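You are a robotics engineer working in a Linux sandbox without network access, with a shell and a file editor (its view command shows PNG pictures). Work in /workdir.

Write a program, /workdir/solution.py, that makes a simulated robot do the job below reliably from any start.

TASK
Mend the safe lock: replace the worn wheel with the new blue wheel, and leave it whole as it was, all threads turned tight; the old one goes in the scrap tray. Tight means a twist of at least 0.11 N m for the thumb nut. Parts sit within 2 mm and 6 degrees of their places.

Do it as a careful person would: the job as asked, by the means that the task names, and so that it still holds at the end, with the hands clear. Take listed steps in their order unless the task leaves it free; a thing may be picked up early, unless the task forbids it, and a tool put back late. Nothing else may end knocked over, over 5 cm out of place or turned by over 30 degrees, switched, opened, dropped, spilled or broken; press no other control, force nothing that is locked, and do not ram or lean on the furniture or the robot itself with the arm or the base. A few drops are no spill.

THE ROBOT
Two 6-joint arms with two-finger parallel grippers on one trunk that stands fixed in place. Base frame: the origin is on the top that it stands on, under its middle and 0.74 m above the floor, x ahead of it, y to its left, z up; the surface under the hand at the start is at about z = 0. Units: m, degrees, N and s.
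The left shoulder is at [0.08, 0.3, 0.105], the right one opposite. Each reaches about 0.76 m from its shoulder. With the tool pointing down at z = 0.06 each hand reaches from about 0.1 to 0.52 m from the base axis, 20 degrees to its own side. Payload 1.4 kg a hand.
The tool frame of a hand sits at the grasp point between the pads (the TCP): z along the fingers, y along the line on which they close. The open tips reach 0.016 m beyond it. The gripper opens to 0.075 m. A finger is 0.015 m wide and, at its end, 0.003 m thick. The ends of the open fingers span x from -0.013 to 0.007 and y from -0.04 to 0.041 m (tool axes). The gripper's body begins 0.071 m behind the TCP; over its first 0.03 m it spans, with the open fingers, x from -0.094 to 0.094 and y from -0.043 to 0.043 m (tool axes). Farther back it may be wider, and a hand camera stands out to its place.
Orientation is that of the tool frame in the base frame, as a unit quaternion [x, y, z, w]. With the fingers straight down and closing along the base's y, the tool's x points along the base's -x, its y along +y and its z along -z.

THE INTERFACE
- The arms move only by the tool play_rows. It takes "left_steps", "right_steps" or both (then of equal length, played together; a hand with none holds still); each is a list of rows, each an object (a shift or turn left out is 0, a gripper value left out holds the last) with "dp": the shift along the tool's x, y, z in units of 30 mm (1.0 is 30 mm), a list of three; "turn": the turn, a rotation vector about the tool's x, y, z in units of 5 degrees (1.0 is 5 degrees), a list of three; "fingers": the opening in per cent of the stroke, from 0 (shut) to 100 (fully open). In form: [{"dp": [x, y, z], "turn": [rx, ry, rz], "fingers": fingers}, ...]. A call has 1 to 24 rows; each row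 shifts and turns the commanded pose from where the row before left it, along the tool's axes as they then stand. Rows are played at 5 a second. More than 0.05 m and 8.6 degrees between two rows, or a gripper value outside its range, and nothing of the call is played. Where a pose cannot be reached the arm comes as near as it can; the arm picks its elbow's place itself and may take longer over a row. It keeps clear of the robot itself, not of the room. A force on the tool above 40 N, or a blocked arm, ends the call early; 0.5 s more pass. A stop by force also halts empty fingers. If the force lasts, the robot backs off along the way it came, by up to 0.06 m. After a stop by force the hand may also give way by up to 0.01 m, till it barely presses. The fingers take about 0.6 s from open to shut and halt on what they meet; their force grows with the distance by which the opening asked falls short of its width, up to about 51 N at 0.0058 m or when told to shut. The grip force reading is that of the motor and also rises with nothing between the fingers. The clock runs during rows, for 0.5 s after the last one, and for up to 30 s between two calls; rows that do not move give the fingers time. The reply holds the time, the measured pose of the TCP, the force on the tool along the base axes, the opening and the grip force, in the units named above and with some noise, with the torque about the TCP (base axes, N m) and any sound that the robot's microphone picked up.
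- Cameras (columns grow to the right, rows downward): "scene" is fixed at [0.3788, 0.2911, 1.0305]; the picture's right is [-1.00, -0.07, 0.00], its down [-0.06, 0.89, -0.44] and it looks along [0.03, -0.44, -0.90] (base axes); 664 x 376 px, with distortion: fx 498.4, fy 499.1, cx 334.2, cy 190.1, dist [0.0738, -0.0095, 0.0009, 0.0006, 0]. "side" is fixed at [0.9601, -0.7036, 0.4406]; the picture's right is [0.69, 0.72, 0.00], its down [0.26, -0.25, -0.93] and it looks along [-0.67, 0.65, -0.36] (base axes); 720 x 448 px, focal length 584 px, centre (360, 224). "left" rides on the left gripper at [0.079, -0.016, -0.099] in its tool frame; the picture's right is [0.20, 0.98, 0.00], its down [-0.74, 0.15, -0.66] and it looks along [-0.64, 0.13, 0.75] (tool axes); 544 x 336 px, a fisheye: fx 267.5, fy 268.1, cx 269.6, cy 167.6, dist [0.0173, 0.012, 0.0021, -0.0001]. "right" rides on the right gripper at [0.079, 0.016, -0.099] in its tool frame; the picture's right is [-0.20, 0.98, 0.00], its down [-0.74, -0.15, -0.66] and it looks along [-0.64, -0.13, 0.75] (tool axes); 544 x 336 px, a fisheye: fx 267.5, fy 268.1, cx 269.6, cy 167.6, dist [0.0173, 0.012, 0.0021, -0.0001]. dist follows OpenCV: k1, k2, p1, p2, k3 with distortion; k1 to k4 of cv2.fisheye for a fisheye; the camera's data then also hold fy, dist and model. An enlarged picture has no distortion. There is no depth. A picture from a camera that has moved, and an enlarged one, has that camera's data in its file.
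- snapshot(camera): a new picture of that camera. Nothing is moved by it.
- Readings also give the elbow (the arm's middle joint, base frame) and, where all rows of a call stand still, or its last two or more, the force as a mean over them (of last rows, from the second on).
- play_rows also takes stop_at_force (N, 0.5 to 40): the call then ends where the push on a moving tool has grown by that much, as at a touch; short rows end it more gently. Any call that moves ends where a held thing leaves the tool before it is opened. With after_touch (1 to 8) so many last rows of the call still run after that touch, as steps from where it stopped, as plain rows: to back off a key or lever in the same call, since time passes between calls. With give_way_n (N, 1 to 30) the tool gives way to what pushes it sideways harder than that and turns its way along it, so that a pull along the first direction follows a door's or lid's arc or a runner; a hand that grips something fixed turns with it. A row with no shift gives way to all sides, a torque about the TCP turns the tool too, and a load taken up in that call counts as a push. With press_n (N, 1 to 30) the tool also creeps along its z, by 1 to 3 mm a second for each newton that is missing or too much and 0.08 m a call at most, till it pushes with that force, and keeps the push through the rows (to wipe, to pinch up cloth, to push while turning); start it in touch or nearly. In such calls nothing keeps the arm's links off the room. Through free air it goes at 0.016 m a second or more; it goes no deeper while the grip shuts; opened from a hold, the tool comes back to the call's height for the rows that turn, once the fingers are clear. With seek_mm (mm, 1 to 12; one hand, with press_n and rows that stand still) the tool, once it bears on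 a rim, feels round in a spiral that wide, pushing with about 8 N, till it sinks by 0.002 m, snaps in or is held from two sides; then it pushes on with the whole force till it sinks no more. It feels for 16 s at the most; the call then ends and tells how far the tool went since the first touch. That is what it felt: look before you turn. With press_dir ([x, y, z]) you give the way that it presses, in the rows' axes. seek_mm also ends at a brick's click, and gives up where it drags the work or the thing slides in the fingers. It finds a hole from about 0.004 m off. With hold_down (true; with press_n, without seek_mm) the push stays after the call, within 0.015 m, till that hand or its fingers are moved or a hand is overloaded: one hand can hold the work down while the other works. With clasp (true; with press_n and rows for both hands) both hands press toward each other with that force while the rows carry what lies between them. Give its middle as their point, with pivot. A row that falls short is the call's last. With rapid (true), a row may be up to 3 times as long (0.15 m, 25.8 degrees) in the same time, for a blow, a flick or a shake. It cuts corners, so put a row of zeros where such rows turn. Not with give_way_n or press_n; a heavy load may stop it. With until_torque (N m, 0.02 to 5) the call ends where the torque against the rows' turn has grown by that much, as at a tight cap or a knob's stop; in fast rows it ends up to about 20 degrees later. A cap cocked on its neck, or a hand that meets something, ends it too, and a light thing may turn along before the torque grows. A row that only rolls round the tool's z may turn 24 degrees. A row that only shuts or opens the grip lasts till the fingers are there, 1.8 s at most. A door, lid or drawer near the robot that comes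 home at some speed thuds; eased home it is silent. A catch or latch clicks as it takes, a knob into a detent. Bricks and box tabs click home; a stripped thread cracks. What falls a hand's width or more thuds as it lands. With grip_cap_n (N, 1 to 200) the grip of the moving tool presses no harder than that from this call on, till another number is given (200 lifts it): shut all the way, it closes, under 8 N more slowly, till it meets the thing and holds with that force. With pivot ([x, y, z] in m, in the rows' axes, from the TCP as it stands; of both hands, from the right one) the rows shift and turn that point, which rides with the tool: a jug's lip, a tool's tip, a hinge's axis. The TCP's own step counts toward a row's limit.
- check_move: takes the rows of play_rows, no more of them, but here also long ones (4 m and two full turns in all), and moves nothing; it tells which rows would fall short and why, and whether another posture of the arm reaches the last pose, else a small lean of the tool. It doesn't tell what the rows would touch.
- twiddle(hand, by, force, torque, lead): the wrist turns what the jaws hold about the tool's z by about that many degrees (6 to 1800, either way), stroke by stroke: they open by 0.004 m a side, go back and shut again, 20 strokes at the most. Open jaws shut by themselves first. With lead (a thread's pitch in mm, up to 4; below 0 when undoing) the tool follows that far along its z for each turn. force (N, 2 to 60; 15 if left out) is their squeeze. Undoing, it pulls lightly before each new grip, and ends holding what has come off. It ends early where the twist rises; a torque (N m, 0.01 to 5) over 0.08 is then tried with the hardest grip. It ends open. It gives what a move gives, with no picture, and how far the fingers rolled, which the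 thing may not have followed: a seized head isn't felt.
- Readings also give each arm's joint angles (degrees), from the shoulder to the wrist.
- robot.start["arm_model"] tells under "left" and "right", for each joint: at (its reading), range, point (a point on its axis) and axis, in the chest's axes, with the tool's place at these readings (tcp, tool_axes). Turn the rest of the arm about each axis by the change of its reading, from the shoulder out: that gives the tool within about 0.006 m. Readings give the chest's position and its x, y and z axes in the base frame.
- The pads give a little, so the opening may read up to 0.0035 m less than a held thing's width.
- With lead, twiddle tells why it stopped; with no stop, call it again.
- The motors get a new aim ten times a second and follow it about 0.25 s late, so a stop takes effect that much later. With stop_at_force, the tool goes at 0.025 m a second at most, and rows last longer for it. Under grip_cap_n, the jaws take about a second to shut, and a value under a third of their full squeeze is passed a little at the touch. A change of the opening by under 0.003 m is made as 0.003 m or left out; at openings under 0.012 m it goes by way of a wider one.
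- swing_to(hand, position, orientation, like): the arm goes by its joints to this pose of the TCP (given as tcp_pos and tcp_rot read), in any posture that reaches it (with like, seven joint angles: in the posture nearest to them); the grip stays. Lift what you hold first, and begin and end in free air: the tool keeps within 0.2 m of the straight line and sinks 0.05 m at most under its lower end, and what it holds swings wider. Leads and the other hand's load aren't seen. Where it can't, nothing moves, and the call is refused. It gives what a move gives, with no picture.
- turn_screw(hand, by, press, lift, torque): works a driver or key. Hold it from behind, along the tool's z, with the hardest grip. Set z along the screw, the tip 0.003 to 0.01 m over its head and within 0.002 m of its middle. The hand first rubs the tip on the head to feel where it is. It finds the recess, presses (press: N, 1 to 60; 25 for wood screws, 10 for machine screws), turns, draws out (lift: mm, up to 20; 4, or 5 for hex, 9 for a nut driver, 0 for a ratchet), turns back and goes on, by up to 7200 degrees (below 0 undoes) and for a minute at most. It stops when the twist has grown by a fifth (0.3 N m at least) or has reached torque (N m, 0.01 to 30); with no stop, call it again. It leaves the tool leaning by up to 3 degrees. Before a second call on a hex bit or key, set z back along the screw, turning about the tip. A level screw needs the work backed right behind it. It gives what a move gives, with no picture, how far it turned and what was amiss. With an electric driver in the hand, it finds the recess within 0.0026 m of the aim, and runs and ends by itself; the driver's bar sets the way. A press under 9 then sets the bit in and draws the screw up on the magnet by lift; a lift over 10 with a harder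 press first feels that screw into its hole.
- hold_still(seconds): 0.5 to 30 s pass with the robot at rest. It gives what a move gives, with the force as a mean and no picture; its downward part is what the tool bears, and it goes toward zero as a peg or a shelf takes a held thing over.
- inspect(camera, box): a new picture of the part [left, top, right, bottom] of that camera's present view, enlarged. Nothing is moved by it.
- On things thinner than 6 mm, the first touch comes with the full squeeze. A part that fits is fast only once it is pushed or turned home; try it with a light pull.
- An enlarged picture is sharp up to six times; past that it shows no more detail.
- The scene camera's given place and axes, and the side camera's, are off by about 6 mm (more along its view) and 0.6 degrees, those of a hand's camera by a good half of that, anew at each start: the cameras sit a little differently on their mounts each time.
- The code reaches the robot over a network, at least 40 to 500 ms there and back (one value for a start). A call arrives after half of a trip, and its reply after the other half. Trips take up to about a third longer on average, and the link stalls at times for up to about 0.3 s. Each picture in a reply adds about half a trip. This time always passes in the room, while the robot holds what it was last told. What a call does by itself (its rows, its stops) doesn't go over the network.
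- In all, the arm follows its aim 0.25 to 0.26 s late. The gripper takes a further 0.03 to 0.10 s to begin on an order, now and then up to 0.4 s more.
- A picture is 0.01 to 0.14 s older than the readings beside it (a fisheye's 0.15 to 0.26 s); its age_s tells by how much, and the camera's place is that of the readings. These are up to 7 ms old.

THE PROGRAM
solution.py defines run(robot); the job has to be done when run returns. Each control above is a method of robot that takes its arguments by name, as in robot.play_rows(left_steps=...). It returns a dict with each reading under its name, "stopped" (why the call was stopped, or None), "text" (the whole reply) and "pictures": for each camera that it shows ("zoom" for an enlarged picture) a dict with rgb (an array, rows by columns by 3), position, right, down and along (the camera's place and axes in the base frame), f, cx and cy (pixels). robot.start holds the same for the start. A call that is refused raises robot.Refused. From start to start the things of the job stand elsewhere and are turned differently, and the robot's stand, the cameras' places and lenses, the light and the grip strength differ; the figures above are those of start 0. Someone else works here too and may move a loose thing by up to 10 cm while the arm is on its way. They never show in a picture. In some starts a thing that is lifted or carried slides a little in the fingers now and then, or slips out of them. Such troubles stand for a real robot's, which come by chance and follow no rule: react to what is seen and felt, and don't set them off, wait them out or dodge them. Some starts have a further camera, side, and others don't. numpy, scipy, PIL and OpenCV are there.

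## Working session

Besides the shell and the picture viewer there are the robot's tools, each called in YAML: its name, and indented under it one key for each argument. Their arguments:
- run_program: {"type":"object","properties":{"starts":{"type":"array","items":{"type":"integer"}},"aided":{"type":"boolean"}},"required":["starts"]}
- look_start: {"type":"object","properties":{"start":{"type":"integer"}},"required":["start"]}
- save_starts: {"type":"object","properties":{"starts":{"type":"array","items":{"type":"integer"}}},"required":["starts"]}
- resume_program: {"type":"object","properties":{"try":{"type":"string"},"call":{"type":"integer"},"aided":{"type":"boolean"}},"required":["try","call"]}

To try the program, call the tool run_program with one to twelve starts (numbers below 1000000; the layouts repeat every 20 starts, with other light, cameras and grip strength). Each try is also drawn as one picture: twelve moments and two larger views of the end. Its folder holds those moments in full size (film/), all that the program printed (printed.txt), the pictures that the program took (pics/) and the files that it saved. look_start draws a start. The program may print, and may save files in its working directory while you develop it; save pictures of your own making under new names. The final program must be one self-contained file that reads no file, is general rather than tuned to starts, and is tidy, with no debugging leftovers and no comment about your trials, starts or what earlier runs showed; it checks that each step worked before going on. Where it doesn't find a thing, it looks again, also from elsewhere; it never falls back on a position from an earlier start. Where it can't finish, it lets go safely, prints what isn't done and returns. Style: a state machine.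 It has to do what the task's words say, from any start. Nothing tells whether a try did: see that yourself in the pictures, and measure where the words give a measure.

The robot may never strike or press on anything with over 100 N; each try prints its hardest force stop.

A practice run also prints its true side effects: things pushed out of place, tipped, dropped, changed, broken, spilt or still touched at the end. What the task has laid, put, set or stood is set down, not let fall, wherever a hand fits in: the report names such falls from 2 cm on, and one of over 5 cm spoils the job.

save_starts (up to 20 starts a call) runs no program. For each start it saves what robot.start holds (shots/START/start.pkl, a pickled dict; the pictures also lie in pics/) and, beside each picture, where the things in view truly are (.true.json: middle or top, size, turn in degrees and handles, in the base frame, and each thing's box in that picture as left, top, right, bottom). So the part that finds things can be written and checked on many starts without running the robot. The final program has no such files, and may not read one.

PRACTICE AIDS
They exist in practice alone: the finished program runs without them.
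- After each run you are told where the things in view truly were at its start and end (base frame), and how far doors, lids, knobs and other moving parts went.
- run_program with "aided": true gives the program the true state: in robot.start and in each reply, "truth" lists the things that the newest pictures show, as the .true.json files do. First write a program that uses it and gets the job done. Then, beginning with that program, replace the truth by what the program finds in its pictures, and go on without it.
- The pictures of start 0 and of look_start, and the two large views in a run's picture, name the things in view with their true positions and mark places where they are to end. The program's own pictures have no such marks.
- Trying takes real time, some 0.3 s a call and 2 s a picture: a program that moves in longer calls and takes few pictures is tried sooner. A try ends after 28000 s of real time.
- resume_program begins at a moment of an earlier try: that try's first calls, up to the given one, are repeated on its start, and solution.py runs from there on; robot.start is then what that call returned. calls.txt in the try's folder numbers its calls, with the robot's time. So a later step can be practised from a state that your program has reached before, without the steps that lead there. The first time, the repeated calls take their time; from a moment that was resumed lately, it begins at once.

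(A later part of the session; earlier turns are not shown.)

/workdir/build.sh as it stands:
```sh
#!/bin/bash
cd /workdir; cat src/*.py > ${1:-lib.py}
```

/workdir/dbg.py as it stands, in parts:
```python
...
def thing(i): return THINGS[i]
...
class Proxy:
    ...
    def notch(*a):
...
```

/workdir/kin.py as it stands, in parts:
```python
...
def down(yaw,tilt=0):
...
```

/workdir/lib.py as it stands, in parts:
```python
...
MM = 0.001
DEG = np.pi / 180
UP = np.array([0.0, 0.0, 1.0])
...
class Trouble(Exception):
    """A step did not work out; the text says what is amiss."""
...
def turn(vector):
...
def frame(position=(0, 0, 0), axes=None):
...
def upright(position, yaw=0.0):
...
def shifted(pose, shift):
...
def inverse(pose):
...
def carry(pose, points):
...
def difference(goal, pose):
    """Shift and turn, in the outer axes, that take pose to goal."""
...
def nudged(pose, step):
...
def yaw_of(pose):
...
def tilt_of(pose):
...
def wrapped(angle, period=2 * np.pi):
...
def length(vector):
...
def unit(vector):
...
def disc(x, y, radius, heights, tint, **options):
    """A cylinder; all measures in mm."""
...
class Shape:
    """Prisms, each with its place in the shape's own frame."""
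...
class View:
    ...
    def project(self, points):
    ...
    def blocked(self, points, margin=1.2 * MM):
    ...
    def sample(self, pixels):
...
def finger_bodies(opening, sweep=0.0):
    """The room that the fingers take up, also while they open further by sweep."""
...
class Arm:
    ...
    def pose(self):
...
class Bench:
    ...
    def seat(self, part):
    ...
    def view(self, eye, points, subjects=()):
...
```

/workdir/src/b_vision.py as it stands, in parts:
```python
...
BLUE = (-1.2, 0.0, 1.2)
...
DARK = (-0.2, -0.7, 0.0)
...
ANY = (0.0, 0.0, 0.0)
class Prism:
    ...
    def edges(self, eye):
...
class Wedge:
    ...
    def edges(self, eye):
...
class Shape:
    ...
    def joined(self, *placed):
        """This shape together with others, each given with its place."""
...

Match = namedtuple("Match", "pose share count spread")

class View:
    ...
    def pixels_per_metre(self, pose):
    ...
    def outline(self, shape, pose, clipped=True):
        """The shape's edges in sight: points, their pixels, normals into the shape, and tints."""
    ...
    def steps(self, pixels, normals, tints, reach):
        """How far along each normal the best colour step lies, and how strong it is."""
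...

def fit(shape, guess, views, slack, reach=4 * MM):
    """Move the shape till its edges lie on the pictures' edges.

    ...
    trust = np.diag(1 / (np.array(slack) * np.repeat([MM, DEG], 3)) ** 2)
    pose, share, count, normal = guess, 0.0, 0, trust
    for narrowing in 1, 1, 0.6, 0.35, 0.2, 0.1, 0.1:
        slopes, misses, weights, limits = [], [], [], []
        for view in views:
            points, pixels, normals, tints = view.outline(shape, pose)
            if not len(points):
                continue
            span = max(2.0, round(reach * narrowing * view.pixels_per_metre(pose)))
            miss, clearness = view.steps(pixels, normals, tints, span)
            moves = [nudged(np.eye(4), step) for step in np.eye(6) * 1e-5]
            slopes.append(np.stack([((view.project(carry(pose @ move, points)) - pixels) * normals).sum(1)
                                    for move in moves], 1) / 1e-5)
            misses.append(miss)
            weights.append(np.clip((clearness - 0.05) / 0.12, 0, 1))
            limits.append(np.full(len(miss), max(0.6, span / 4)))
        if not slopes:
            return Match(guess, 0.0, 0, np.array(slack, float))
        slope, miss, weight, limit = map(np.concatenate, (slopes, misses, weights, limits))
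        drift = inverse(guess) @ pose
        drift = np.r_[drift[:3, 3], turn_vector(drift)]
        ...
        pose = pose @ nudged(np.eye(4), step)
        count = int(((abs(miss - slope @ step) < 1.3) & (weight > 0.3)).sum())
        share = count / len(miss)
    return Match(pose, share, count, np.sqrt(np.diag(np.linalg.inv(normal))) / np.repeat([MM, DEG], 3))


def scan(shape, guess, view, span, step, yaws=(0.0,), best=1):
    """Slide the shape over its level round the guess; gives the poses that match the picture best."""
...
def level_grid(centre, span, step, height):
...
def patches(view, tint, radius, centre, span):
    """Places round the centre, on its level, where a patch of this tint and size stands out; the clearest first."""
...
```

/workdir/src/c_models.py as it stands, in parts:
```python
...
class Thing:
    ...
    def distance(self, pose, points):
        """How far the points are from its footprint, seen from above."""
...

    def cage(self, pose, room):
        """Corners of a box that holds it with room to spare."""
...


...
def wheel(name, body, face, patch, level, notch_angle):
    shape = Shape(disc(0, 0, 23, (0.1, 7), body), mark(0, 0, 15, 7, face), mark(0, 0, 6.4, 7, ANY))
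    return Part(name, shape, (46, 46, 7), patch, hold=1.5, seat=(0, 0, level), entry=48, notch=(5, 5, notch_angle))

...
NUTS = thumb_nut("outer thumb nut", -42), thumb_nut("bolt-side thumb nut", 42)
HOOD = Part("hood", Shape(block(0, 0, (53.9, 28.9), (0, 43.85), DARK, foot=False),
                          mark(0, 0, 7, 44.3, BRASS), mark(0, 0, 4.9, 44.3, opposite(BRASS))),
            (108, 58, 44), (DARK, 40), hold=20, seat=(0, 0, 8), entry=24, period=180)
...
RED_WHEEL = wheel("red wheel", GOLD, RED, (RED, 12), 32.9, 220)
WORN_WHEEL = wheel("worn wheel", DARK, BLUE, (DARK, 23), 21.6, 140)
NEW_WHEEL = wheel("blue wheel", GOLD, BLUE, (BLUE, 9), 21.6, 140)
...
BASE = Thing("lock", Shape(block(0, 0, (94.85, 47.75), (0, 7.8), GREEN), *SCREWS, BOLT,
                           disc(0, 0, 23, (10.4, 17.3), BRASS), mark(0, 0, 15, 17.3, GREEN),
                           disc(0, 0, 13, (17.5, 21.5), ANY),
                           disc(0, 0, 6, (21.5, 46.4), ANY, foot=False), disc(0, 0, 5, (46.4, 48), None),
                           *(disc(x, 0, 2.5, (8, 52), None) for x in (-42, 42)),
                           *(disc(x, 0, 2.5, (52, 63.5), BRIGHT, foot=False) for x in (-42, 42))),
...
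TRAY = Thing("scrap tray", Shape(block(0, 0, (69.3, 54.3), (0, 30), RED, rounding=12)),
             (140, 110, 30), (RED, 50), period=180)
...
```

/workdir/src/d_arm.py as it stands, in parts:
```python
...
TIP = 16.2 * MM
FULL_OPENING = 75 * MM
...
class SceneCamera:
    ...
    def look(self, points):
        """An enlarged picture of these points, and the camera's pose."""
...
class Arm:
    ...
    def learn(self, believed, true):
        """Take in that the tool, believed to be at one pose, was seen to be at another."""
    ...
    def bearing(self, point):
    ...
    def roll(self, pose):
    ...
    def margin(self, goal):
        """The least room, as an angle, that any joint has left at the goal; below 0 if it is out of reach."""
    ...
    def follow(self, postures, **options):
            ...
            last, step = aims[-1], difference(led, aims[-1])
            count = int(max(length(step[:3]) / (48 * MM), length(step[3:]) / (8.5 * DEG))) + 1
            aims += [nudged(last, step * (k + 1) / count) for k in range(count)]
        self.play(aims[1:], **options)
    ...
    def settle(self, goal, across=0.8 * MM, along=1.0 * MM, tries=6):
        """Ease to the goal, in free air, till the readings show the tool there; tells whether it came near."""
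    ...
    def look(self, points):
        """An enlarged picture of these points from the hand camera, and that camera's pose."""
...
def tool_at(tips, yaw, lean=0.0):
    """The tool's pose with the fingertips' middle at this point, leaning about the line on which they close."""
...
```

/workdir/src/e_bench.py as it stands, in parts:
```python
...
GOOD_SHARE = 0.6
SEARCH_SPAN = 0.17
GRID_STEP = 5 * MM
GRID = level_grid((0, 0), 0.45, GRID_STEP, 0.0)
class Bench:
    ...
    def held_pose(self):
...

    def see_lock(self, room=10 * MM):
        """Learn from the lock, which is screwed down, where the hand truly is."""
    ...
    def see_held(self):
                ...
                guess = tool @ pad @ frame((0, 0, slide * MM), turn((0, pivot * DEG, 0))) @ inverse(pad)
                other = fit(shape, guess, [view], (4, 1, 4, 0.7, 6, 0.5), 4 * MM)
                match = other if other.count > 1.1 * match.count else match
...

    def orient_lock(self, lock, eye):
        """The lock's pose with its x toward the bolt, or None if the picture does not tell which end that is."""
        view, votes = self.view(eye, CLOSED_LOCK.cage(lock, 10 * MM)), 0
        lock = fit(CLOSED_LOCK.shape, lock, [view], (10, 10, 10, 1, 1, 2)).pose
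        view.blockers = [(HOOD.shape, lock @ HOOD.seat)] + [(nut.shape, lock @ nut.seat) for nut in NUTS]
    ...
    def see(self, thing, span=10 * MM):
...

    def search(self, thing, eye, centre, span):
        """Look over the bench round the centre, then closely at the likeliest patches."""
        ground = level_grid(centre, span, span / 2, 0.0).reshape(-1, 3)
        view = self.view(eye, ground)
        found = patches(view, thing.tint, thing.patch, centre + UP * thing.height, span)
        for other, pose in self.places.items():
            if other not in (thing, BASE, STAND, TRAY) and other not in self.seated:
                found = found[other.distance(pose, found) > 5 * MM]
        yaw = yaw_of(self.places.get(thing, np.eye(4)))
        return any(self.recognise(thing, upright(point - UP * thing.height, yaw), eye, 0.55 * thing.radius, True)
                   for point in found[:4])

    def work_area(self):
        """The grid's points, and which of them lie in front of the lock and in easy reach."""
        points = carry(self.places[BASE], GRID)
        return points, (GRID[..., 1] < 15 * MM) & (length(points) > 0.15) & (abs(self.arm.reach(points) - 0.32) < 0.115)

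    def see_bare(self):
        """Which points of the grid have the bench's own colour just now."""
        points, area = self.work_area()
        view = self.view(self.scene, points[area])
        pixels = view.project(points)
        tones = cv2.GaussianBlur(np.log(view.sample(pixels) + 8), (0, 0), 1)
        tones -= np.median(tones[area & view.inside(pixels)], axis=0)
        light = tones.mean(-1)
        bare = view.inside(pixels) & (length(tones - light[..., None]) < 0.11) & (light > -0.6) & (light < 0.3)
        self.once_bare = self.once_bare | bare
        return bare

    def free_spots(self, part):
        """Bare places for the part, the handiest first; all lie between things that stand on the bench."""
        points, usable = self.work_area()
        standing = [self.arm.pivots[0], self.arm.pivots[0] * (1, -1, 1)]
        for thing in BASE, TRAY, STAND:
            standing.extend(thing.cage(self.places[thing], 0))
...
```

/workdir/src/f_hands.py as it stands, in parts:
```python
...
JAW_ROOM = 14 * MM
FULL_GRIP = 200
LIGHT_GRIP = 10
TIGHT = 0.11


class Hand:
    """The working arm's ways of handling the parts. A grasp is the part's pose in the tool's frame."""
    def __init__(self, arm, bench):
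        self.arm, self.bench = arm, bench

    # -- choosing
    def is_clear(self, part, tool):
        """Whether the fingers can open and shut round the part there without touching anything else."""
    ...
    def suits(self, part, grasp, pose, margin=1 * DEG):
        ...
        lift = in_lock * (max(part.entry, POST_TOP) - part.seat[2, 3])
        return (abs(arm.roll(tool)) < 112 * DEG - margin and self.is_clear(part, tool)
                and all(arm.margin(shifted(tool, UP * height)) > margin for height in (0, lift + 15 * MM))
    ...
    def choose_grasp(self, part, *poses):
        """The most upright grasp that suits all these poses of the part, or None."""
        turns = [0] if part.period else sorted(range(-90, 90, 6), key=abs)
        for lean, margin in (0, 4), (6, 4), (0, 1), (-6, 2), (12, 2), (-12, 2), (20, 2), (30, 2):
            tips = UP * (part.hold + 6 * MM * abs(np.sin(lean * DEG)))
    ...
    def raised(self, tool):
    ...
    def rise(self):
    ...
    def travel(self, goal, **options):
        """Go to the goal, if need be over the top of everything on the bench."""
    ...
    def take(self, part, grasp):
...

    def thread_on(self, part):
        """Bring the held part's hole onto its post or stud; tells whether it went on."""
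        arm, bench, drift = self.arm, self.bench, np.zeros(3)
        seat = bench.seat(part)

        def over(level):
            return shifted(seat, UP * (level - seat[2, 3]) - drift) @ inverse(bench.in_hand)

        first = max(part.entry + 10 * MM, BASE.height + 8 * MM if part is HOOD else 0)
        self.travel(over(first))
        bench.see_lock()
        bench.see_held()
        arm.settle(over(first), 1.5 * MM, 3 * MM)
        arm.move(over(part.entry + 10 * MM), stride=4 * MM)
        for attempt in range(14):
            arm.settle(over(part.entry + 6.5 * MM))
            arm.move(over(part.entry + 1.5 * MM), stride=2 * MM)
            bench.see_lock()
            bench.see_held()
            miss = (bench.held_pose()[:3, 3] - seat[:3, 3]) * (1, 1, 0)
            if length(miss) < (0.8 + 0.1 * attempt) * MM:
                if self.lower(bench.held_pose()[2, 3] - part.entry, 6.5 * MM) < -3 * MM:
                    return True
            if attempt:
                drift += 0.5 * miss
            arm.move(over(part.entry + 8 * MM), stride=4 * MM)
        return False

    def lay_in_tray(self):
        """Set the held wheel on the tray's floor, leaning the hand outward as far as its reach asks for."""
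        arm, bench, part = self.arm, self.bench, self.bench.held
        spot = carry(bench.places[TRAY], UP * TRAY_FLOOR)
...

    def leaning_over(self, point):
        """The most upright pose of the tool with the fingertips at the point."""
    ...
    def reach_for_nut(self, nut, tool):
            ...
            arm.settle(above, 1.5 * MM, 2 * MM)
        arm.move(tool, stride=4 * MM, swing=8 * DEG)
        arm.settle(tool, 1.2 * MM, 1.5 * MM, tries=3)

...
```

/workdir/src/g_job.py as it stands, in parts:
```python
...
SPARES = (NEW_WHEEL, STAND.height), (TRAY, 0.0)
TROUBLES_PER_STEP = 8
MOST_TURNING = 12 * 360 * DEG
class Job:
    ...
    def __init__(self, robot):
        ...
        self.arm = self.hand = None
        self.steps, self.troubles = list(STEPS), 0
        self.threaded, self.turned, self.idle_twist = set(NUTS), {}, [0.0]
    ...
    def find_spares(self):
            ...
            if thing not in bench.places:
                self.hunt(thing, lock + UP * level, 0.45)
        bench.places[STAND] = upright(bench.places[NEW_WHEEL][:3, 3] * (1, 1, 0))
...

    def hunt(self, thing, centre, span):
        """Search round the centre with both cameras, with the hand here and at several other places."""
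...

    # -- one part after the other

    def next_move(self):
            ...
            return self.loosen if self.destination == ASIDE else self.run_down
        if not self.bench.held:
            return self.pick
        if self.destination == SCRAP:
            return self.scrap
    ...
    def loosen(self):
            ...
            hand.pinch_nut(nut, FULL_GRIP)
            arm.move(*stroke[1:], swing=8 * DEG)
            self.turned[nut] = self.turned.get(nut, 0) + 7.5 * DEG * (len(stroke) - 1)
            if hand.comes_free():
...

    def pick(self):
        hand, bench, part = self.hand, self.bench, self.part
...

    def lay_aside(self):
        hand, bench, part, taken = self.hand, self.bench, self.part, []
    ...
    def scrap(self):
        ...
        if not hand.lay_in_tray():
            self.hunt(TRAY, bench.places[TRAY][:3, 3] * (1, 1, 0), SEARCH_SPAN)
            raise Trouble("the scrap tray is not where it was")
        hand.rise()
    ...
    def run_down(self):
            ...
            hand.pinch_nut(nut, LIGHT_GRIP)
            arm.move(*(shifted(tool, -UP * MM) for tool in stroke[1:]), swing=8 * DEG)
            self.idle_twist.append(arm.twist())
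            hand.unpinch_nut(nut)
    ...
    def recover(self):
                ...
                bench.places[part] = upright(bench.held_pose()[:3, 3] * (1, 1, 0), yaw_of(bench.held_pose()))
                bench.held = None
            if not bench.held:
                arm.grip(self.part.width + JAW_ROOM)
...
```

View /workdir/v/m.png

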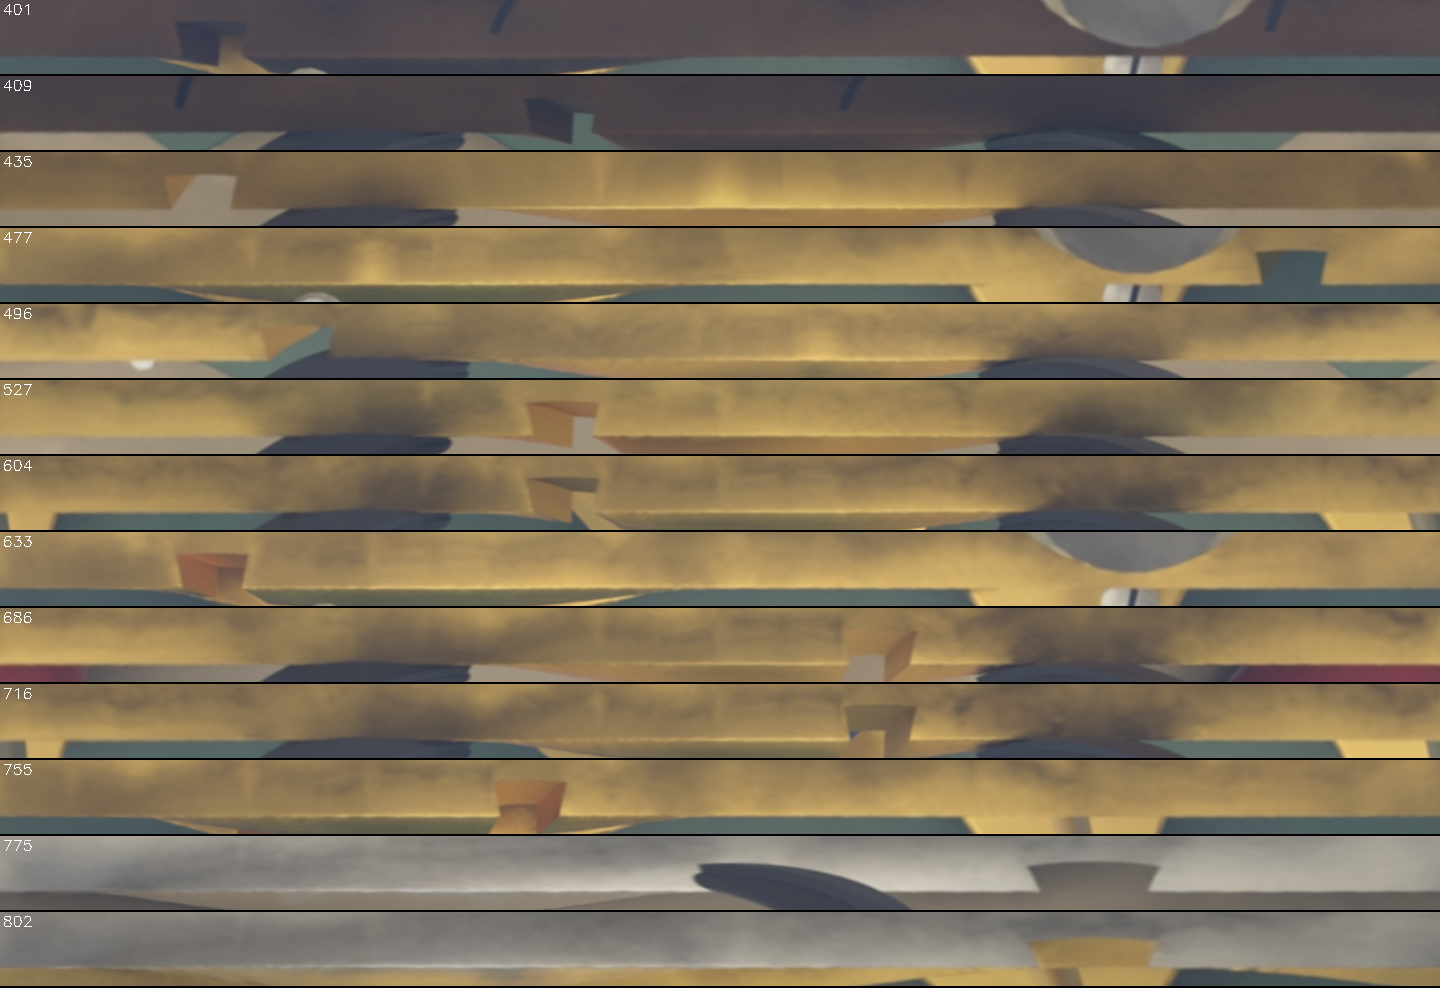

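```bash
cd /workdir; cat > t12.py <<'E'
import dbg,pickle,inspect
from tools import *
import lib
def make(k,s,c,w,cap=.3):
  def find_notch(view, pose, radius, height, notch):
    half, floor = notch[0] / 2*w, radius - notch[1]
    deep, wide = np.linspace(floor + 0.6 * MM, radius - 0.9 * MM, 7), np.linspace(-0.75, 0.75, 7) * half
    outs = np.array([-3, -1, 1, 3]) * s * MM
    rows = [[(r, side * half + out, height) for r in deep] for side in (-1, 1) for out in outs]
    rows += [[(floor + out, y, height) for y in wide] for out in outs]
    angles = np.arange(0, 360, 0.5) * DEG
    points = carry(pose, np.einsum("aij,nj->ani", turn(UP * angles[:, None]), np.reshape(rows, (-1, 3))))
    tones = np.log(view.sample(view.project(points)) + 8).reshape(len(angles), 3, 4, 7, 3)
    tones -= k*tones.mean(-1,keepdims=True)
    seen = ~view.blocked(points.reshape(-1, 3), 0.5 * MM).reshape(len(angles), -1).any(1)
    jumps = length(np.diff(tones,axis=2))
    sides = np.clip(jumps[:,:,1]-c*(jumps[:,:,0]+jumps[:,:,2])/2,0,cap).mean(2)
    sides=np.sqrt(sides)
    scores = np.convolve(np.tile((sides.prod(1)) * seen, 3), np.ones(3) / 3, "same")[len(angles):2 * len(angles)]
    best = angles[scores.argmax()]
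    return best, scores.max() / (scores[abs(wrapped(angles - best)) > 30 * DEG].max() + 0.0003)
  return find_notch
fs=[make(.6,.3,0,1),make(.6,.3,1,1),make(.6,.4,1,1),make(.8,.3,1,1),make(.6,.3,1,1.06),make(0,.3,1,1),make(.6,.22,1,1)]
last=None
job,name,n=pickle.load(open('runs/026_start4/st/646.pkl','rb'))
for c,kind,th,v,p,sh in pickle.load(open('/tmp/notch.pkl','rb')):
    if last and c-last<9 and kind=='held' and lk=='held': last=c; continue
    last,lk=c,kind
    if kind=='see' and p[2,3]>.017: v.blockers=[(Shape(disc(0,0,6,(-20,48-th.seat[2,3]/MM),None)),p)]
    if kind=='see': v.blockers.append((finger_bodies(th.width+.014),v.pose@inverse(job.arm.mount)))
    print(c,kind[:3],th.name[:3],*[f'| {a/DEG:5.1f} {cl:4.1f}' for a,cl in (f(v,p,th.radius,th.height,th.notch) for f in fs)])
E
python3 t12.py
```

```text
401 see wor |  48.0  1.0 | 130.0  1.2 | 130.0  1.3 | 130.0  1.2 | 130.5  1.5 | 130.0  1.1 | 132.5  0.8
409 hel wor |  51.0  1.0 |  36.0  1.1 |  39.5  1.0 |  39.0  0.8 |  38.5  0.9 |  36.0  1.3 |  36.0  0.8
420 see wor |  75.0  3.2 | 152.0  0.7 |  90.5  0.7 | 152.0  0.7 | 152.5  0.8 |  60.0  1.4 | 140.0  0.6
427 see blu |  54.0  1.1 | 205.0  0.9 | 205.0  1.0 | 205.0  0.5 | 146.0  0.6 | 205.0  1.3 | 205.0  0.6
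435 hel blu |  51.5  2.6 |  66.0  1.5 |  66.0  0.8 |  66.0  1.1 |  65.5  1.1 |  65.5  1.5 |  65.5  1.2
477 see blu | 323.5  4.0 |  92.5  1.1 |  92.5  1.4 |  92.5  1.1 | 339.0  0.7 |  92.5  1.3 |  92.5  0.6
488 see blu | 322.5  7.2 | 308.0  1.7 | 308.0  2.1 | 307.5  1.5 | 307.5  1.3 | 308.5  1.6 | 308.0  1.0
496 hel blu |  67.5  1.3 |  10.0  0.8 |  10.0  1.1 | 289.5  0.8 |  10.0  0.8 |   9.5  1.1 | 290.0  0.7
508 see blu | 353.5  4.0 |   7.5  1.2 |   7.5  1.1 |   7.5  1.5 |   9.0  1.3 |   7.5  1.0 |   7.5  0.8
516 see blu | 352.5  7.9 | 338.5  1.2 | 336.5  0.8 |   8.0  0.7 | 336.5  0.9 | 337.5  0.9 |   7.5  1.0
527 hel blu | 136.0  1.4 | 156.0  1.1 | 156.0  1.0 | 156.0  1.2 | 156.0  1.3 | 126.0  0.9 | 156.5  1.1
604 hel blu | 136.5  1.3 | 202.0  1.1 | 186.5  1.3 | 186.5  1.0 | 124.0  0.8 | 202.0  1.2 | 202.5  0.9
633 see blu |  38.5  2.2 |  38.5  1.5 |  38.5  2.1 |  38.0  1.2 |  38.5  1.2 |  38.5  1.5 |  38.5  1.0
680 see red | 132.5  2.3 | 147.0  1.4 | 147.5  1.6 | 147.0  1.4 | 118.0  1.3 | 117.5  1.0 | 147.0  0.7
686 hel red | 246.5  1.7 | 234.0  0.9 | 246.0  1.1 | 246.0  1.1 | 350.5  0.9 | 350.0  1.0 | 234.0  1.0
716 hel red | 221.0  2.6 | 235.0  2.0 | 235.0  1.8 | 235.0  2.0 | 234.5  1.2 | 235.0  2.2 | 234.5  2.0
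740 hel red | 221.5  2.4 | 204.5  1.1 | 235.0  0.9 | 234.5  0.9 | 204.5  1.4 | 204.5  1.5 | 204.5  0.9
755 see red | 131.0  2.2 | 117.0  1.7 | 117.0  1.8 | 117.0  1.3 | 117.5  1.8 | 117.0  1.6 | 117.0  0.8
761 see dri | 273.0 16.8 | 272.5 59.1 | 272.5 63.4 | 272.5 40.9 | 272.5  0.9 | 273.0 39.4 | 273.0 57.1
775 see dri | 273.5 21.9 | 273.5 85.2 | 273.5 74.4 | 273.5 63.0 | 273.0  2.7 | 273.5 44.7 | 273.5 65.9
784 hel dri |   1.0  7.2 |   1.0 20.5 |   1.0 21.8 |   1.0 31.0 |   0.5  2.6 |   0.5 12.0 |   1.0 18.7
802 see dri | 273.0 13.1 | 273.0 37.1 | 273.0 38.6 | 273.0 59.5 | 302.0  0.9 | 273.0 17.0 | 273.5 24.8
```

```bash
cd /workdir; sed -i 's/notch=(5, 5, notch_angle)/notch=(6, 4, notch_angle)/' src/c_models.py; ./build.sh; sed -i 's/make(.6,.3,1,1.06)/make(.6,.3,.5,1)/' t12.py; python3 t12.py
```

```text
401 see wor |  53.0  7.2 |  53.0  3.0 |  53.0 16.5 |  53.0  4.9 |  53.0  8.0 |  63.0  2.5 |  62.5  1.0
409 hel wor | 140.0  8.7 | 140.0 17.2 | 140.0 25.6 | 140.0 13.8 | 140.0 12.0 | 140.0 18.2 | 140.0  6.5
420 see wor |  74.5 22.6 |  74.5 49.5 |  74.5 65.9 |  74.5 40.2 |  74.5 33.7 |  74.5 58.9 |  74.5 25.9
427 see blu |  52.5  5.0 |  52.5  9.0 |  52.5  9.3 |  52.5 10.3 |  52.5  6.1 |  52.5  5.8 |  52.5  6.9
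435 hel blu |  50.0  9.2 |  50.0 30.3 |  50.0 30.4 |  50.0 21.4 |  50.0 13.4 |  50.0 26.0 |  50.0 17.3
477 see blu | 323.0 31.7 | 322.5 76.5 | 323.0 86.5 | 323.0 95.1 | 323.0 49.5 | 322.5 33.2 | 322.5 48.8
488 see blu | 323.0 37.6 | 322.5 89.9 | 322.5 103.7 | 322.5 92.0 | 322.5 55.8 | 322.5 44.3 | 322.5 46.3
496 hel blu |  65.5  1.5 |  65.5  1.3 |  65.5  1.1 |  65.5  1.4 |  65.5  1.7 |  58.0  1.5 |  63.0  1.1
508 see blu | 352.5 22.5 | 352.5 60.8 | 352.5 66.7 | 352.5 53.2 | 352.5 37.2 | 352.5 36.7 | 352.5 26.3
516 see blu | 352.5 40.6 | 352.5 43.2 | 352.5 91.7 | 352.5 64.3 | 352.5 51.3 | 352.0  4.9 |   2.0  2.6
527 hel blu | 140.5  6.9 | 135.0  2.2 | 140.5 17.6 | 135.0  3.0 | 140.5  7.4 | 124.0  2.7 | 124.0  0.7
604 hel blu | 140.5  3.9 | 141.0  2.0 | 141.0  3.8 | 141.0  2.7 | 140.5  4.3 | 124.5  1.4 | 140.5  3.2
633 see blu |  53.0 16.4 |  70.0  1.2 |  53.0 26.3 |  70.0  0.9 |  53.0 10.0 |  70.0  1.4 |  70.0  0.9
680 see red | 133.0 12.0 | 142.5  1.5 | 133.0 20.9 | 133.0  6.8 | 133.0  8.5 | 116.0  2.2 | 116.0  0.7
686 hel red | 220.0  2.5 | 220.0  2.4 | 220.0  3.4 | 236.5  0.9 | 220.0  2.6 | 220.0  2.7 | 236.0  1.6
716 hel red | 220.0  6.3 | 235.5  1.7 | 220.0 10.7 | 220.0  2.3 | 220.0  4.5 | 236.0  2.2 | 235.5  1.8
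740 hel red | 220.0  7.3 | 220.0  1.9 | 220.0 11.3 | 220.0  4.0 | 220.0  5.0 | 235.5  1.8 | 235.5  1.7
755 see red | 132.5  7.5 | 142.5  1.1 | 132.5  6.4 | 142.5  1.4 | 132.5  4.7 | 265.0  0.9 | 148.0  0.8
761 see dri | 273.0 16.8 | 272.5 59.1 | 272.5 63.4 | 272.5 40.9 | 272.5 34.7 | 273.0 39.4 | 273.0 57.1
775 see dri | 273.5 21.9 | 273.5 85.2 | 273.5 74.4 | 273.5 63.0 | 273.5 48.8 | 273.5 44.7 | 273.5 65.9
784 hel dri |   1.0  7.2 |   1.0 20.5 |   1.0 21.8 |   1.0 31.0 |   1.0 11.8 |   0.5 12.0 |   1.0 18.7
802 see dri | 273.0 13.1 | 273.0 37.1 | 273.0 38.6 | 273.0 59.5 | 273.0 21.7 | 273.0 17.0 | 273.5 24.8
```

```bash
cd /workdir
python3 - <<'E'
from sub import sub
s=open('src/b_vision.py').read()
s=s[:s.index('def find_notch')]+'''def notch_turn(view, pose, part):
    """How far the part is turned from the pose, going by the notch in its rim; 0 if that does not stand out."""
    width, depth, angle = part.notch
    floor, across = part.radius - depth, np.array([-3, -1, 1, 3]) * 0.4 * MM
    deep, wide = np.linspace(floor + 0.6 * MM, part.radius - 0.9 * MM, 7), np.linspace(-0.37, 0.37, 7) * width
    rows = [[(r, side * width / 2 + out, part.height) for r in deep] for side in (-1, 1) for out in across]
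    rows += [[(floor + out, y, part.height) for y in wide] for out in across]
    turns = np.arange(-180, 180, 0.5) * DEG
    points = carry(pose, np.einsum("aij,nj->ani", turn(UP * (turns[:, None] + angle)), np.reshape(rows, (-1, 3))))
    tones = np.log(view.sample(view.project(points)) + 8).reshape(len(turns), 3, 4, 7, 3)
    jumps = length(np.diff(tones - 0.6 * tones.mean(-1, keepdims=True), axis=2))
    sides = np.sqrt(np.clip(jumps[:, :, 1] - (jumps[:, :, 0] + jumps[:, :, 2]) / 4, 0, 0.3).mean(2))
    seen = ~view.blocked(points.reshape(-1, 3), 0.5 * MM).reshape(len(turns), -1).any(1)
    scores = sum(np.roll(sides.prod(1) * seen, k) for k in (-1, 0, 1))
    best = turns[scores.argmax()]
    return best * (scores.max() > 2.5 * scores[abs(wrapped(turns - best)) > 30 * DEG].max() + 0.003)
'''
open('src/b_vision.py','w').write(s)
sub('src/b_vision.py',
('''        count = int(((abs(miss - slope @ step) < 1.3) & (weight > 0.3)).sum())
''','''        count = int(((abs(miss - slope @ step) < max(1.3, 0.3 * MM * scale)) & (weight > 0.3)).sum())
'''),
('''def fit(shape, guess, views, slack, reach=4 * MM):
    """Move the shape till its edges lie on the pictures' edges.''','''def fit(shape, guess, view, slack, reach=4 * MM):
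    """Move the shape till its edges lie on the picture's edges.'''),
('''    pose, share, count, normal = guess, 0.0, 0, trust
''','''    pose, moves = guess, [nudged(np.eye(4), step) for step in np.eye(6) * 1e-5]
'''),
('''        slopes, misses, weights, limits = [], [], [], []
        for view in views:
            points, pixels, normals, tints = view.outline(shape, pose)
            if not len(points):
                continue
            span = max(2.0, round(reach * narrowing * view.pixels_per_metre(pose)))
            miss, clearness = view.steps(pixels, normals, tints, span)
            moves = [nudged(np.eye(4), step) for step in np.eye(6) * 1e-5]
            slopes.append(np.stack([((view.project(carry(pose @ move, points)) - pixels) * normals).sum(1)
                                    for move in moves], 1) / 1e-5)
            misses.append(miss)
            weights.append(np.clip((clearness - 0.05) / 0.12, 0, 1))
            limits.append(np.full(len(miss), max(0.6, span / 4)))
        if not slopes:
            return Match(guess, 0.0, 0, np.array(slack, float))
        slope, miss, weight, limit = map(np.concatenate, (slopes, misses, weights, limits))
''','''        points, pixels, normals, tints = view.outline(shape, pose)
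        if not len(points):
            return Match(guess, 0.0, 0)
        scale = view.pixels_per_metre(pose)
        span = max(2.0, round(reach * narrowing * scale))
        miss, clearness = view.steps(pixels, normals, tints, span)
        slope = np.stack([((view.project(carry(pose @ move, points)) - pixels) * normals).sum(1)
                          for move in moves], 1) / 1e-5
        weight, limit = np.clip((clearness - 0.05) / 0.12, 0, 1), max(0.6, span / 4)
'''),
('''        count = int(((abs(miss - slope @ step) < max(1.3, 0.3 * MM * scale)) & (weight > 0.3)).sum())
        share = count / len(miss)
    return Match(pose, share, count, np.sqrt(np.diag(np.linalg.inv(normal))) / np.repeat([MM, DEG], 3))
''','''    count = int(((abs(miss - slope @ step) < max(1.3, 0.3 * MM * scale)) & (weight > 0.3)).sum())
    return Match(pose, count / len(miss), count)


def best_of(matches):
    return max(matches, key=lambda match: match.count * match.share)
'''),
('"pose share count spread"','"pose share count"'))
sub('src/d_arm.py',('guess, [view], (4','guess, view, (4'),
('''            count = int(max(length(step[:3]) / (48 * MM), length(step[3:]) / (8.5 * DEG))) + 1
''','''            size = max(length(step[:3]) / (48 * MM), length(step[3:]) / (8.5 * DEG))
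            count = int(size / (3 if options.get("rapid") else 1)) + 1
'''))
sub('src/c_models.py',('wheel("worn wheel", DARK, BLUE,','wheel("worn wheel", ANY, ANY,'))
s=open('src/e_bench.py').read()
a,b=s.index('    def see_lock'),s.index('    def orient_lock')
s=s[:a]+'''    def sight_tool(self, room=10 * MM):
        """Where the tool is believed to be, and where it truly is, going by the lock, which is screwed down."""
        lock = self.places[BASE]
        shape = BASE.shape.joined(*((part.shape, inverse(lock) @ pose)
                                    for part, pose in self.places.items() if part in self.seated))
        view = self.view(self.arm, BASE.cage(lock, room), self.seated | {BASE})
        slack = (10, 10, 10, 3, 3, 3)
        match = fit(shape, lock, view, slack)
        if match.share < 0.8:
            guesses = scan(shape, lock, view, room + 15 * MM, 2.5 * MM, np.arange(-6, 7, 3) * DEG, best=3)
            rough = [fit(shape, guess, view, slack, 7 * MM).pose for guess in guesses]
            match = best_of([match] + [fit(shape, pose, view, slack) for pose in rough])
        if match.share < GOOD_SHARE or match.count < 80:
            raise Trouble("the hand camera does not make out the lock")
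        tool = view.pose @ inverse(self.arm.mount)
        return tool, lock @ inverse(match.pose) @ tool

    def see_lock(self, room=10 * MM):
        self.arm.learn(*self.sight_tool(room))

    def see_held(self):
        """Learn how the held part sits between the fingers."""
        part = self.held
        view = self.view(self.arm, part.cage(self.held_pose(), 8 * MM), [part])
        tool, shape = view.pose @ inverse(self.arm.mount), Shape().joined((part.shape, self.in_hand))
        match = fit(shape, tool, view, (3, 1, 2, 0.7, 2, 0.5), 3 * MM)
        if match.share < 0.8:
            pad = frame((0, 0, TIP - 4 * MM))
            for pivot, slide in itertools.product((0, -8, 8, -16, 16), (0, 3)):
                guess = tool @ pad @ frame((0, 0, slide * MM), turn((0, pivot * DEG, 0))) @ inverse(pad)
                other = fit(shape, guess, view, (4, 1, 4, 0.7, 6, 0.5), 4 * MM)
                match = other if other.count > 1.1 * match.count else match
        if match.share < 0.5:
            raise Trouble(f"the {part.name} does not sit in the fingers as it should")
        spin = 0.0 if part.notch is None else notch_turn(view, match.pose @ self.in_hand, part)
        self.in_hand = inverse(tool) @ match.pose @ self.in_hand @ upright((0, 0, 0), spin)
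        if abs(spin) > 10 * DEG:
            raise Trouble(f"the notch of the {part.name} lies elsewhere than thought")

    def recognise(self, thing, guess, eye, span, any_turn=False, least=GOOD_SHARE):
        """Look for the thing within span of the guess, and note its place if it is there."""
        view = self.view(eye, thing.cage(guess, span + any_turn * (thing.radius - thing.width / 2)), [thing])
        step = max(span / 16, thing.radius / 35, 0.6 * MM)
        lean = 4 if tilt_of(guess) > LEVEL else 0.7
        slack = (5, 5, 4 if eye is self.arm else 10, lean, lean, 5 if thing.period else 0.01)
        guesses = scan(thing.shape, guess, view, span, step, thing.yaws(step, any_turn), best=2)
        pose, share, count = best_of(fit(thing.shape, pose, view, slack, 2 * MM + step) for pose in guesses)
        if share < least or count < 0.35 * len(view.outline(thing.shape, pose, clipped=False)[0]):
            return False
        if eye is not self.arm:
            sight = pose[:3, 3] - view.pose[:3, 3]
            pose = shifted(pose, sight * (guess[2, 3] - pose[2, 3]) / sight[2])
        elif thing.notch is not None:
            pose = pose @ upright((0, 0, 0), notch_turn(view, pose, thing))
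        self.places[thing] = pose if tilt_of(pose) > LEVEL and eye is self.arm else upright(pose[:3, 3], yaw_of(pose))
        return True

'''+s[b:]
a,b=s.index('    def search'),s.index('    def work_area')
s=s[:a]+'''    def search(self, thing, eye, centre, span):
        """Look over the whole bench round the centre, then closely at the likeliest patches."""
        view = self.view(eye, level_grid(centre, span, span / 2, 0.0).reshape(-1, 3))
        found = patches(view, thing.tint, thing.patch, centre + UP * thing.height, span)
        yaw = yaw_of(self.places.get(BASE, np.eye(4)))
        return any(self.recognise(thing, upright(point - UP * thing.height, yaw), eye, 0.55 * thing.radius, True)
                   for point in found[:4])

    def look_round(self, thing, eye):
        """Look for a thing that was moved or has dropped: on the bench or on the lock, level or aslant."""
        last, lock = self.places[thing], self.places[BASE][:3, 3]
        centre, step = last[:3, 3] * (1, 1, 0), max(2 * MM, thing.radius / 14)
        view = self.view(eye, level_grid(centre, SEARCH_SPAN, SEARCH_SPAN / 2, 0.0).reshape(-1, 3), [thing])
        areas = [(centre + UP * 4 * MM, SEARCH_SPAN, 6)]
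        if eye is self.arm and length(centre - lock) < SEARCH_SPAN:
            areas += [(lock + UP * level * MM, 70 * MM, 2) for level in (20, 36, 52)]
        leans = [np.zeros(3)] + [turn(UP * k * 60 * DEG) @ (25 * DEG, 0, 0) for k in range(6 * (eye is self.arm))]
        sway = 15 if eye is self.arm else 0.7
        slack, matches = (8, 8, 8, sway, sway, 8 if thing.period else 0.01), []
        for middle, span, count in areas:
            for pose in scan(thing.shape, upright(middle, yaw_of(last)), view, span, step, thing.yaws(step, True), count):
                rough = best_of(fit(thing.shape, pose @ frame(axes=turn(lean)), view, slack, 5 * MM) for lean in leans)
                matches.append(fit(thing.shape, rough.pose, view, slack, 3 * MM))
        others = [pose[:3, 3] for other, pose in self.places.items() if isinstance(other, Part) and other is not thing]
        for pose, share, _ in sorted(matches, key=lambda match: -match.count * match.share)[:4]:
            if eye is not self.arm:
                sight = pose[:3, 3] - view.pose[:3, 3]
                pose = shifted(pose, -sight * pose[2, 3] / sight[2])
            taken = any(length((pose[:3, 3] - other) * (1, 1, 2)) < 8 * MM for other in others)
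            if share > 0.5 and pose[2, 3] > -6 * MM and not taken and self.recognise(thing, pose, eye, 5 * MM, least=0.7):
                return True
        return False

'''+s[b:]
open('src/e_bench.py','w').write(s)
sub('src/e_bench.py',('lock, [view], (10, 10, 10, 1, 1, 2)','lock, view, (10, 10, 10, 1, 1, 2)'),('SEARCH_SPAN = 0.17\n','LEVEL = 4 * DEG\nSEARCH_SPAN = 0.13\n'))
sub('src/c_models.py',('''    def cage(self, pose, room):''','''    def yaws(self, step, any_turn):
        """The turns at which to try its outline in a scan with that step."""
        sway = self.period / 2 if any_turn else min(self.period, 12 * DEG)
        return np.linspace(-sway, sway, 2 * int(sway * self.radius / (3 * step)) + 1)

    def cage(self, pose, room):'''))
s=open('src/f_hands.py').read()
a,b=s.index('    def thread_on'),s.index('    def lay_in_tray')
s=s[:a]+'''    def thread_on(self, part):
        """Bring the held part's hole onto its post or stud; tells whether it went on.

        Where it lands on top instead, the camera tells how far the hand drifts on its way down.
        """
        arm, bench = self.arm, self.bench
        seat, sideways = bench.seat(part), np.array([1, 1, 0, 0, 0, 1])

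        def over(height):
            return nudged(shifted(seat, UP * (part.entry + height - seat[2, 3])), -self.drift) @ inverse(bench.in_hand)

        first = max(10 * MM, (BASE.height + 8 * MM - part.entry) * (part is HOOD))
        self.travel(over(first))
        arm.settle(over(first), 2 * MM, 3 * MM)
        bench.see_lock()
        bench.see_held()
        arm.settle(over(first), 1.2 * MM, 3 * MM)
        for _ in range(10):
            arm.move(over(9 * MM), stride=4 * MM)
            arm.settle(over(6 * MM), across=0.5 * MM)
            start = difference(arm.pose(), arm.goal)
            if self.lower(bench.held_pose()[2, 3] - part.entry, 7 * MM) < -3 * MM:
                return True
            miss = difference(bench.sight_tool()[1] @ bench.in_hand, seat) - start
            self.drift = np.clip(self.drift + 0.65 * miss * sideways, -MOST_DRIFT, MOST_DRIFT)
            arm.move(over(6 * MM), stride=4 * MM)
            bench.see_held()
        self.drift = np.zeros(6)
        return False

'''+s[b:]
open('src/f_hands.py','w').write(s)
sub('src/f_hands.py',('''        self.arm, self.bench = arm, bench
''','''        self.arm, self.bench, self.drift = arm, bench, np.zeros(6)
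'''),('TIGHT = 0.11\n','TIGHT = 0.11\nMOST_DRIFT = np.repeat([3.5 * MM, 2 * DEG], 3)\n'),
('''        return (abs(arm.roll(tool)) < 112 * DEG - margin and self.is_clear(part, tool)''',
'''        return (abs(arm.roll(tool)) < 112 * DEG - margin and abs(tool[2, 1]) < LEVEL and self.is_clear(part, tool)'''),
('''(12, 2), (-12, 2), (20, 2), (30, 2):''','''(12, 2), (-12, 2), (20, 2), (-20, 2), (30, 2), (-30, 2):'''),
('''        arm.move(tool, stride=4 * MM, swing=8 * DEG)
''','''        arm.move(tool, stride=4 * MM, swing=STROKE_SWING, rapid=True)
'''),('LIGHT_GRIP = 10\n','LIGHT_GRIP = 10\nSTROKE_SWING = 15 * DEG\n'),
('''    def leaning_over(self, point):''','''    def viewpoints(self, point):
        """Poses high over the bench, in front of the lock, from which the hand camera sees the point."""
        arm, lock = self.arm, self.bench.places[BASE]
        for swing in 0, 50, -50, 100, -100:
            yaw = arm.bearing(point) + swing * DEG
            away = (point - turn(UP * yaw) @ (50 * MM, 0, 0) - arm.pivots[0]) * (1, 1, 0)
            tips = arm.pivots[0] * (1, 1, 0) + unit(away) * np.clip(length(away), 0.21, 0.37) + UP * 0.1
            tool = tool_at(tips, yaw)
            if length(tips[:2]) > 0.15 and carry(inverse(lock), tips)[1] < 30 * MM and arm.margin(tool) > DEG:
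                yield tool

    def leaning_over(self, point):'''))
s=open('src/g_job.py').read()
a,b=s.index('    def hunt'),s.index('    # -- one part after')
s=s[:a]+'''    def hunt(self, thing, centre, look):
        """Look for the thing with both cameras, with the hand where it is and then at other places."""
        self.hand.rise()
        for tool in [None, *self.hand.viewpoints(centre), self.home]:
            if tool is not None:
                self.hand.travel(tool, opening=None if self.bench.held else FULL_OPENING)
            if any(look(thing, eye) for eye in (self.arm, self.bench.scene)):
                return
        raise Trouble(f"the {thing.name} is nowhere to be seen")

    def find_again(self, thing):
        self.hunt(thing, self.bench.places[thing][:3, 3], self.bench.look_round)

'''+s[b:]
a,b=s.index('    def pick'),s.index('    def lay_aside')
s=s[:a]+'''    def grasp(self):
        """A grasp in which the part can go straight to its seat; failing that, any in which it can be taken."""
        hand, part, pose = self.hand, self.part, self.bench.places[self.part]
        for poses in (pose, self.bench.seat(part)), (pose,):
            grasp = hand.choose_grasp(part, *poses)
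            if grasp is not None:
                return grasp
        raise Trouble(f"the fingers cannot get at the {part.name}")

    def approach(self):
        """Make sure from a safe height that the part lies where it was last seen."""
        hand, bench, part = self.hand, self.bench, self.part
        if part not in bench.seated:
            hand.travel(hand.raised(bench.places[part] @ inverse(self.grasp())), opening=part.width + JAW_ROOM)
            if not bench.see(part, 16 * MM):
                return self.find_part
        return self.pick

    def find_part(self):
        bench, part = self.bench, self.part
        bench.seated.discard(part)
        self.astray = True
        self.find_again(part)
        self.astray, foot = False, bench.places[part][:3, 3]
        if self.destination == SCRAP and TRAY.distance(bench.places[TRAY], foot) == 0:
            return self.step_done
        if length(foot[:2] - bench.seat(part)[:2, 3]) < 4 * MM and foot[2] < part.entry:
            bench.seated.add(part)
            self.threaded |= {part} & set(NUTS)
        raise Trouble(f"the {part.name} lay elsewhere than expected")

    def pick(self):
        hand, bench, part = self.hand, self.bench, self.part
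        expected, grasp = bench.places[part], self.grasp()
        hand.hover(part, grasp, 8 * MM)
        if part in bench.seated:
            bench.see_lock()
        if not bench.see(part):
            return self.find_part
        if length(difference(bench.places[part], expected)[3:]) > 5 * DEG:
            raise Trouble(f"the {part.name} is turned otherwise than thought")
        hand.take(part, grasp)
        hand.rise()
        bench.see_held()
        return self.next_move

'''+s[b:]
open('src/g_job.py','w').write(s)
sub('src/g_job.py',
('''                self.hunt(thing, lock + UP * level, 0.45)''','''                self.hunt(thing, lock, lambda thing, eye: bench.search(thing, eye, lock + UP * level, 0.45))'''),
('''        if not self.bench.held:
            return self.pick
''','''        if not self.bench.held:
            return self.find_part if self.astray else self.approach
'''),
('''self.steps, self.troubles = list(STEPS), 0''','''self.steps, self.troubles, self.astray = list(STEPS), 0, False'''),
('''            self.hunt(TRAY, bench.places[TRAY][:3, 3] * (1, 1, 0), SEARCH_SPAN)
''','''            self.find_again(TRAY)
'''),
('''                bench.held = None
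''','''                bench.held, self.astray = None, True
'''),
('''            arm.move(*stroke[1:], swing=8 * DEG)
''','''            arm.move(stroke[-1], swing=STROKE_SWING, rapid=True)
'''),
('''            arm.move(*(shifted(tool, -UP * MM) for tool in stroke[1:]), swing=8 * DEG)
''','''            arm.move(shifted(stroke[-1], -UP * MM), swing=STROKE_SWING, rapid=True)
'''),('TROUBLES_PER_STEP = 8','TROUBLES_PER_STEP = 16'))
E
./build.sh; grep -n "route" src/*.py | head
```

```text
src/d_arm.py:197:    def route(self, start, goal, stride, swing):
src/d_arm.py:225:            for pose in self.route(self.goal, goal, stride, swing):
src/g_job.py:296:            for tool in arm.route(stroke[0], stroke[-1], 1.0, 4 * DEG):
```

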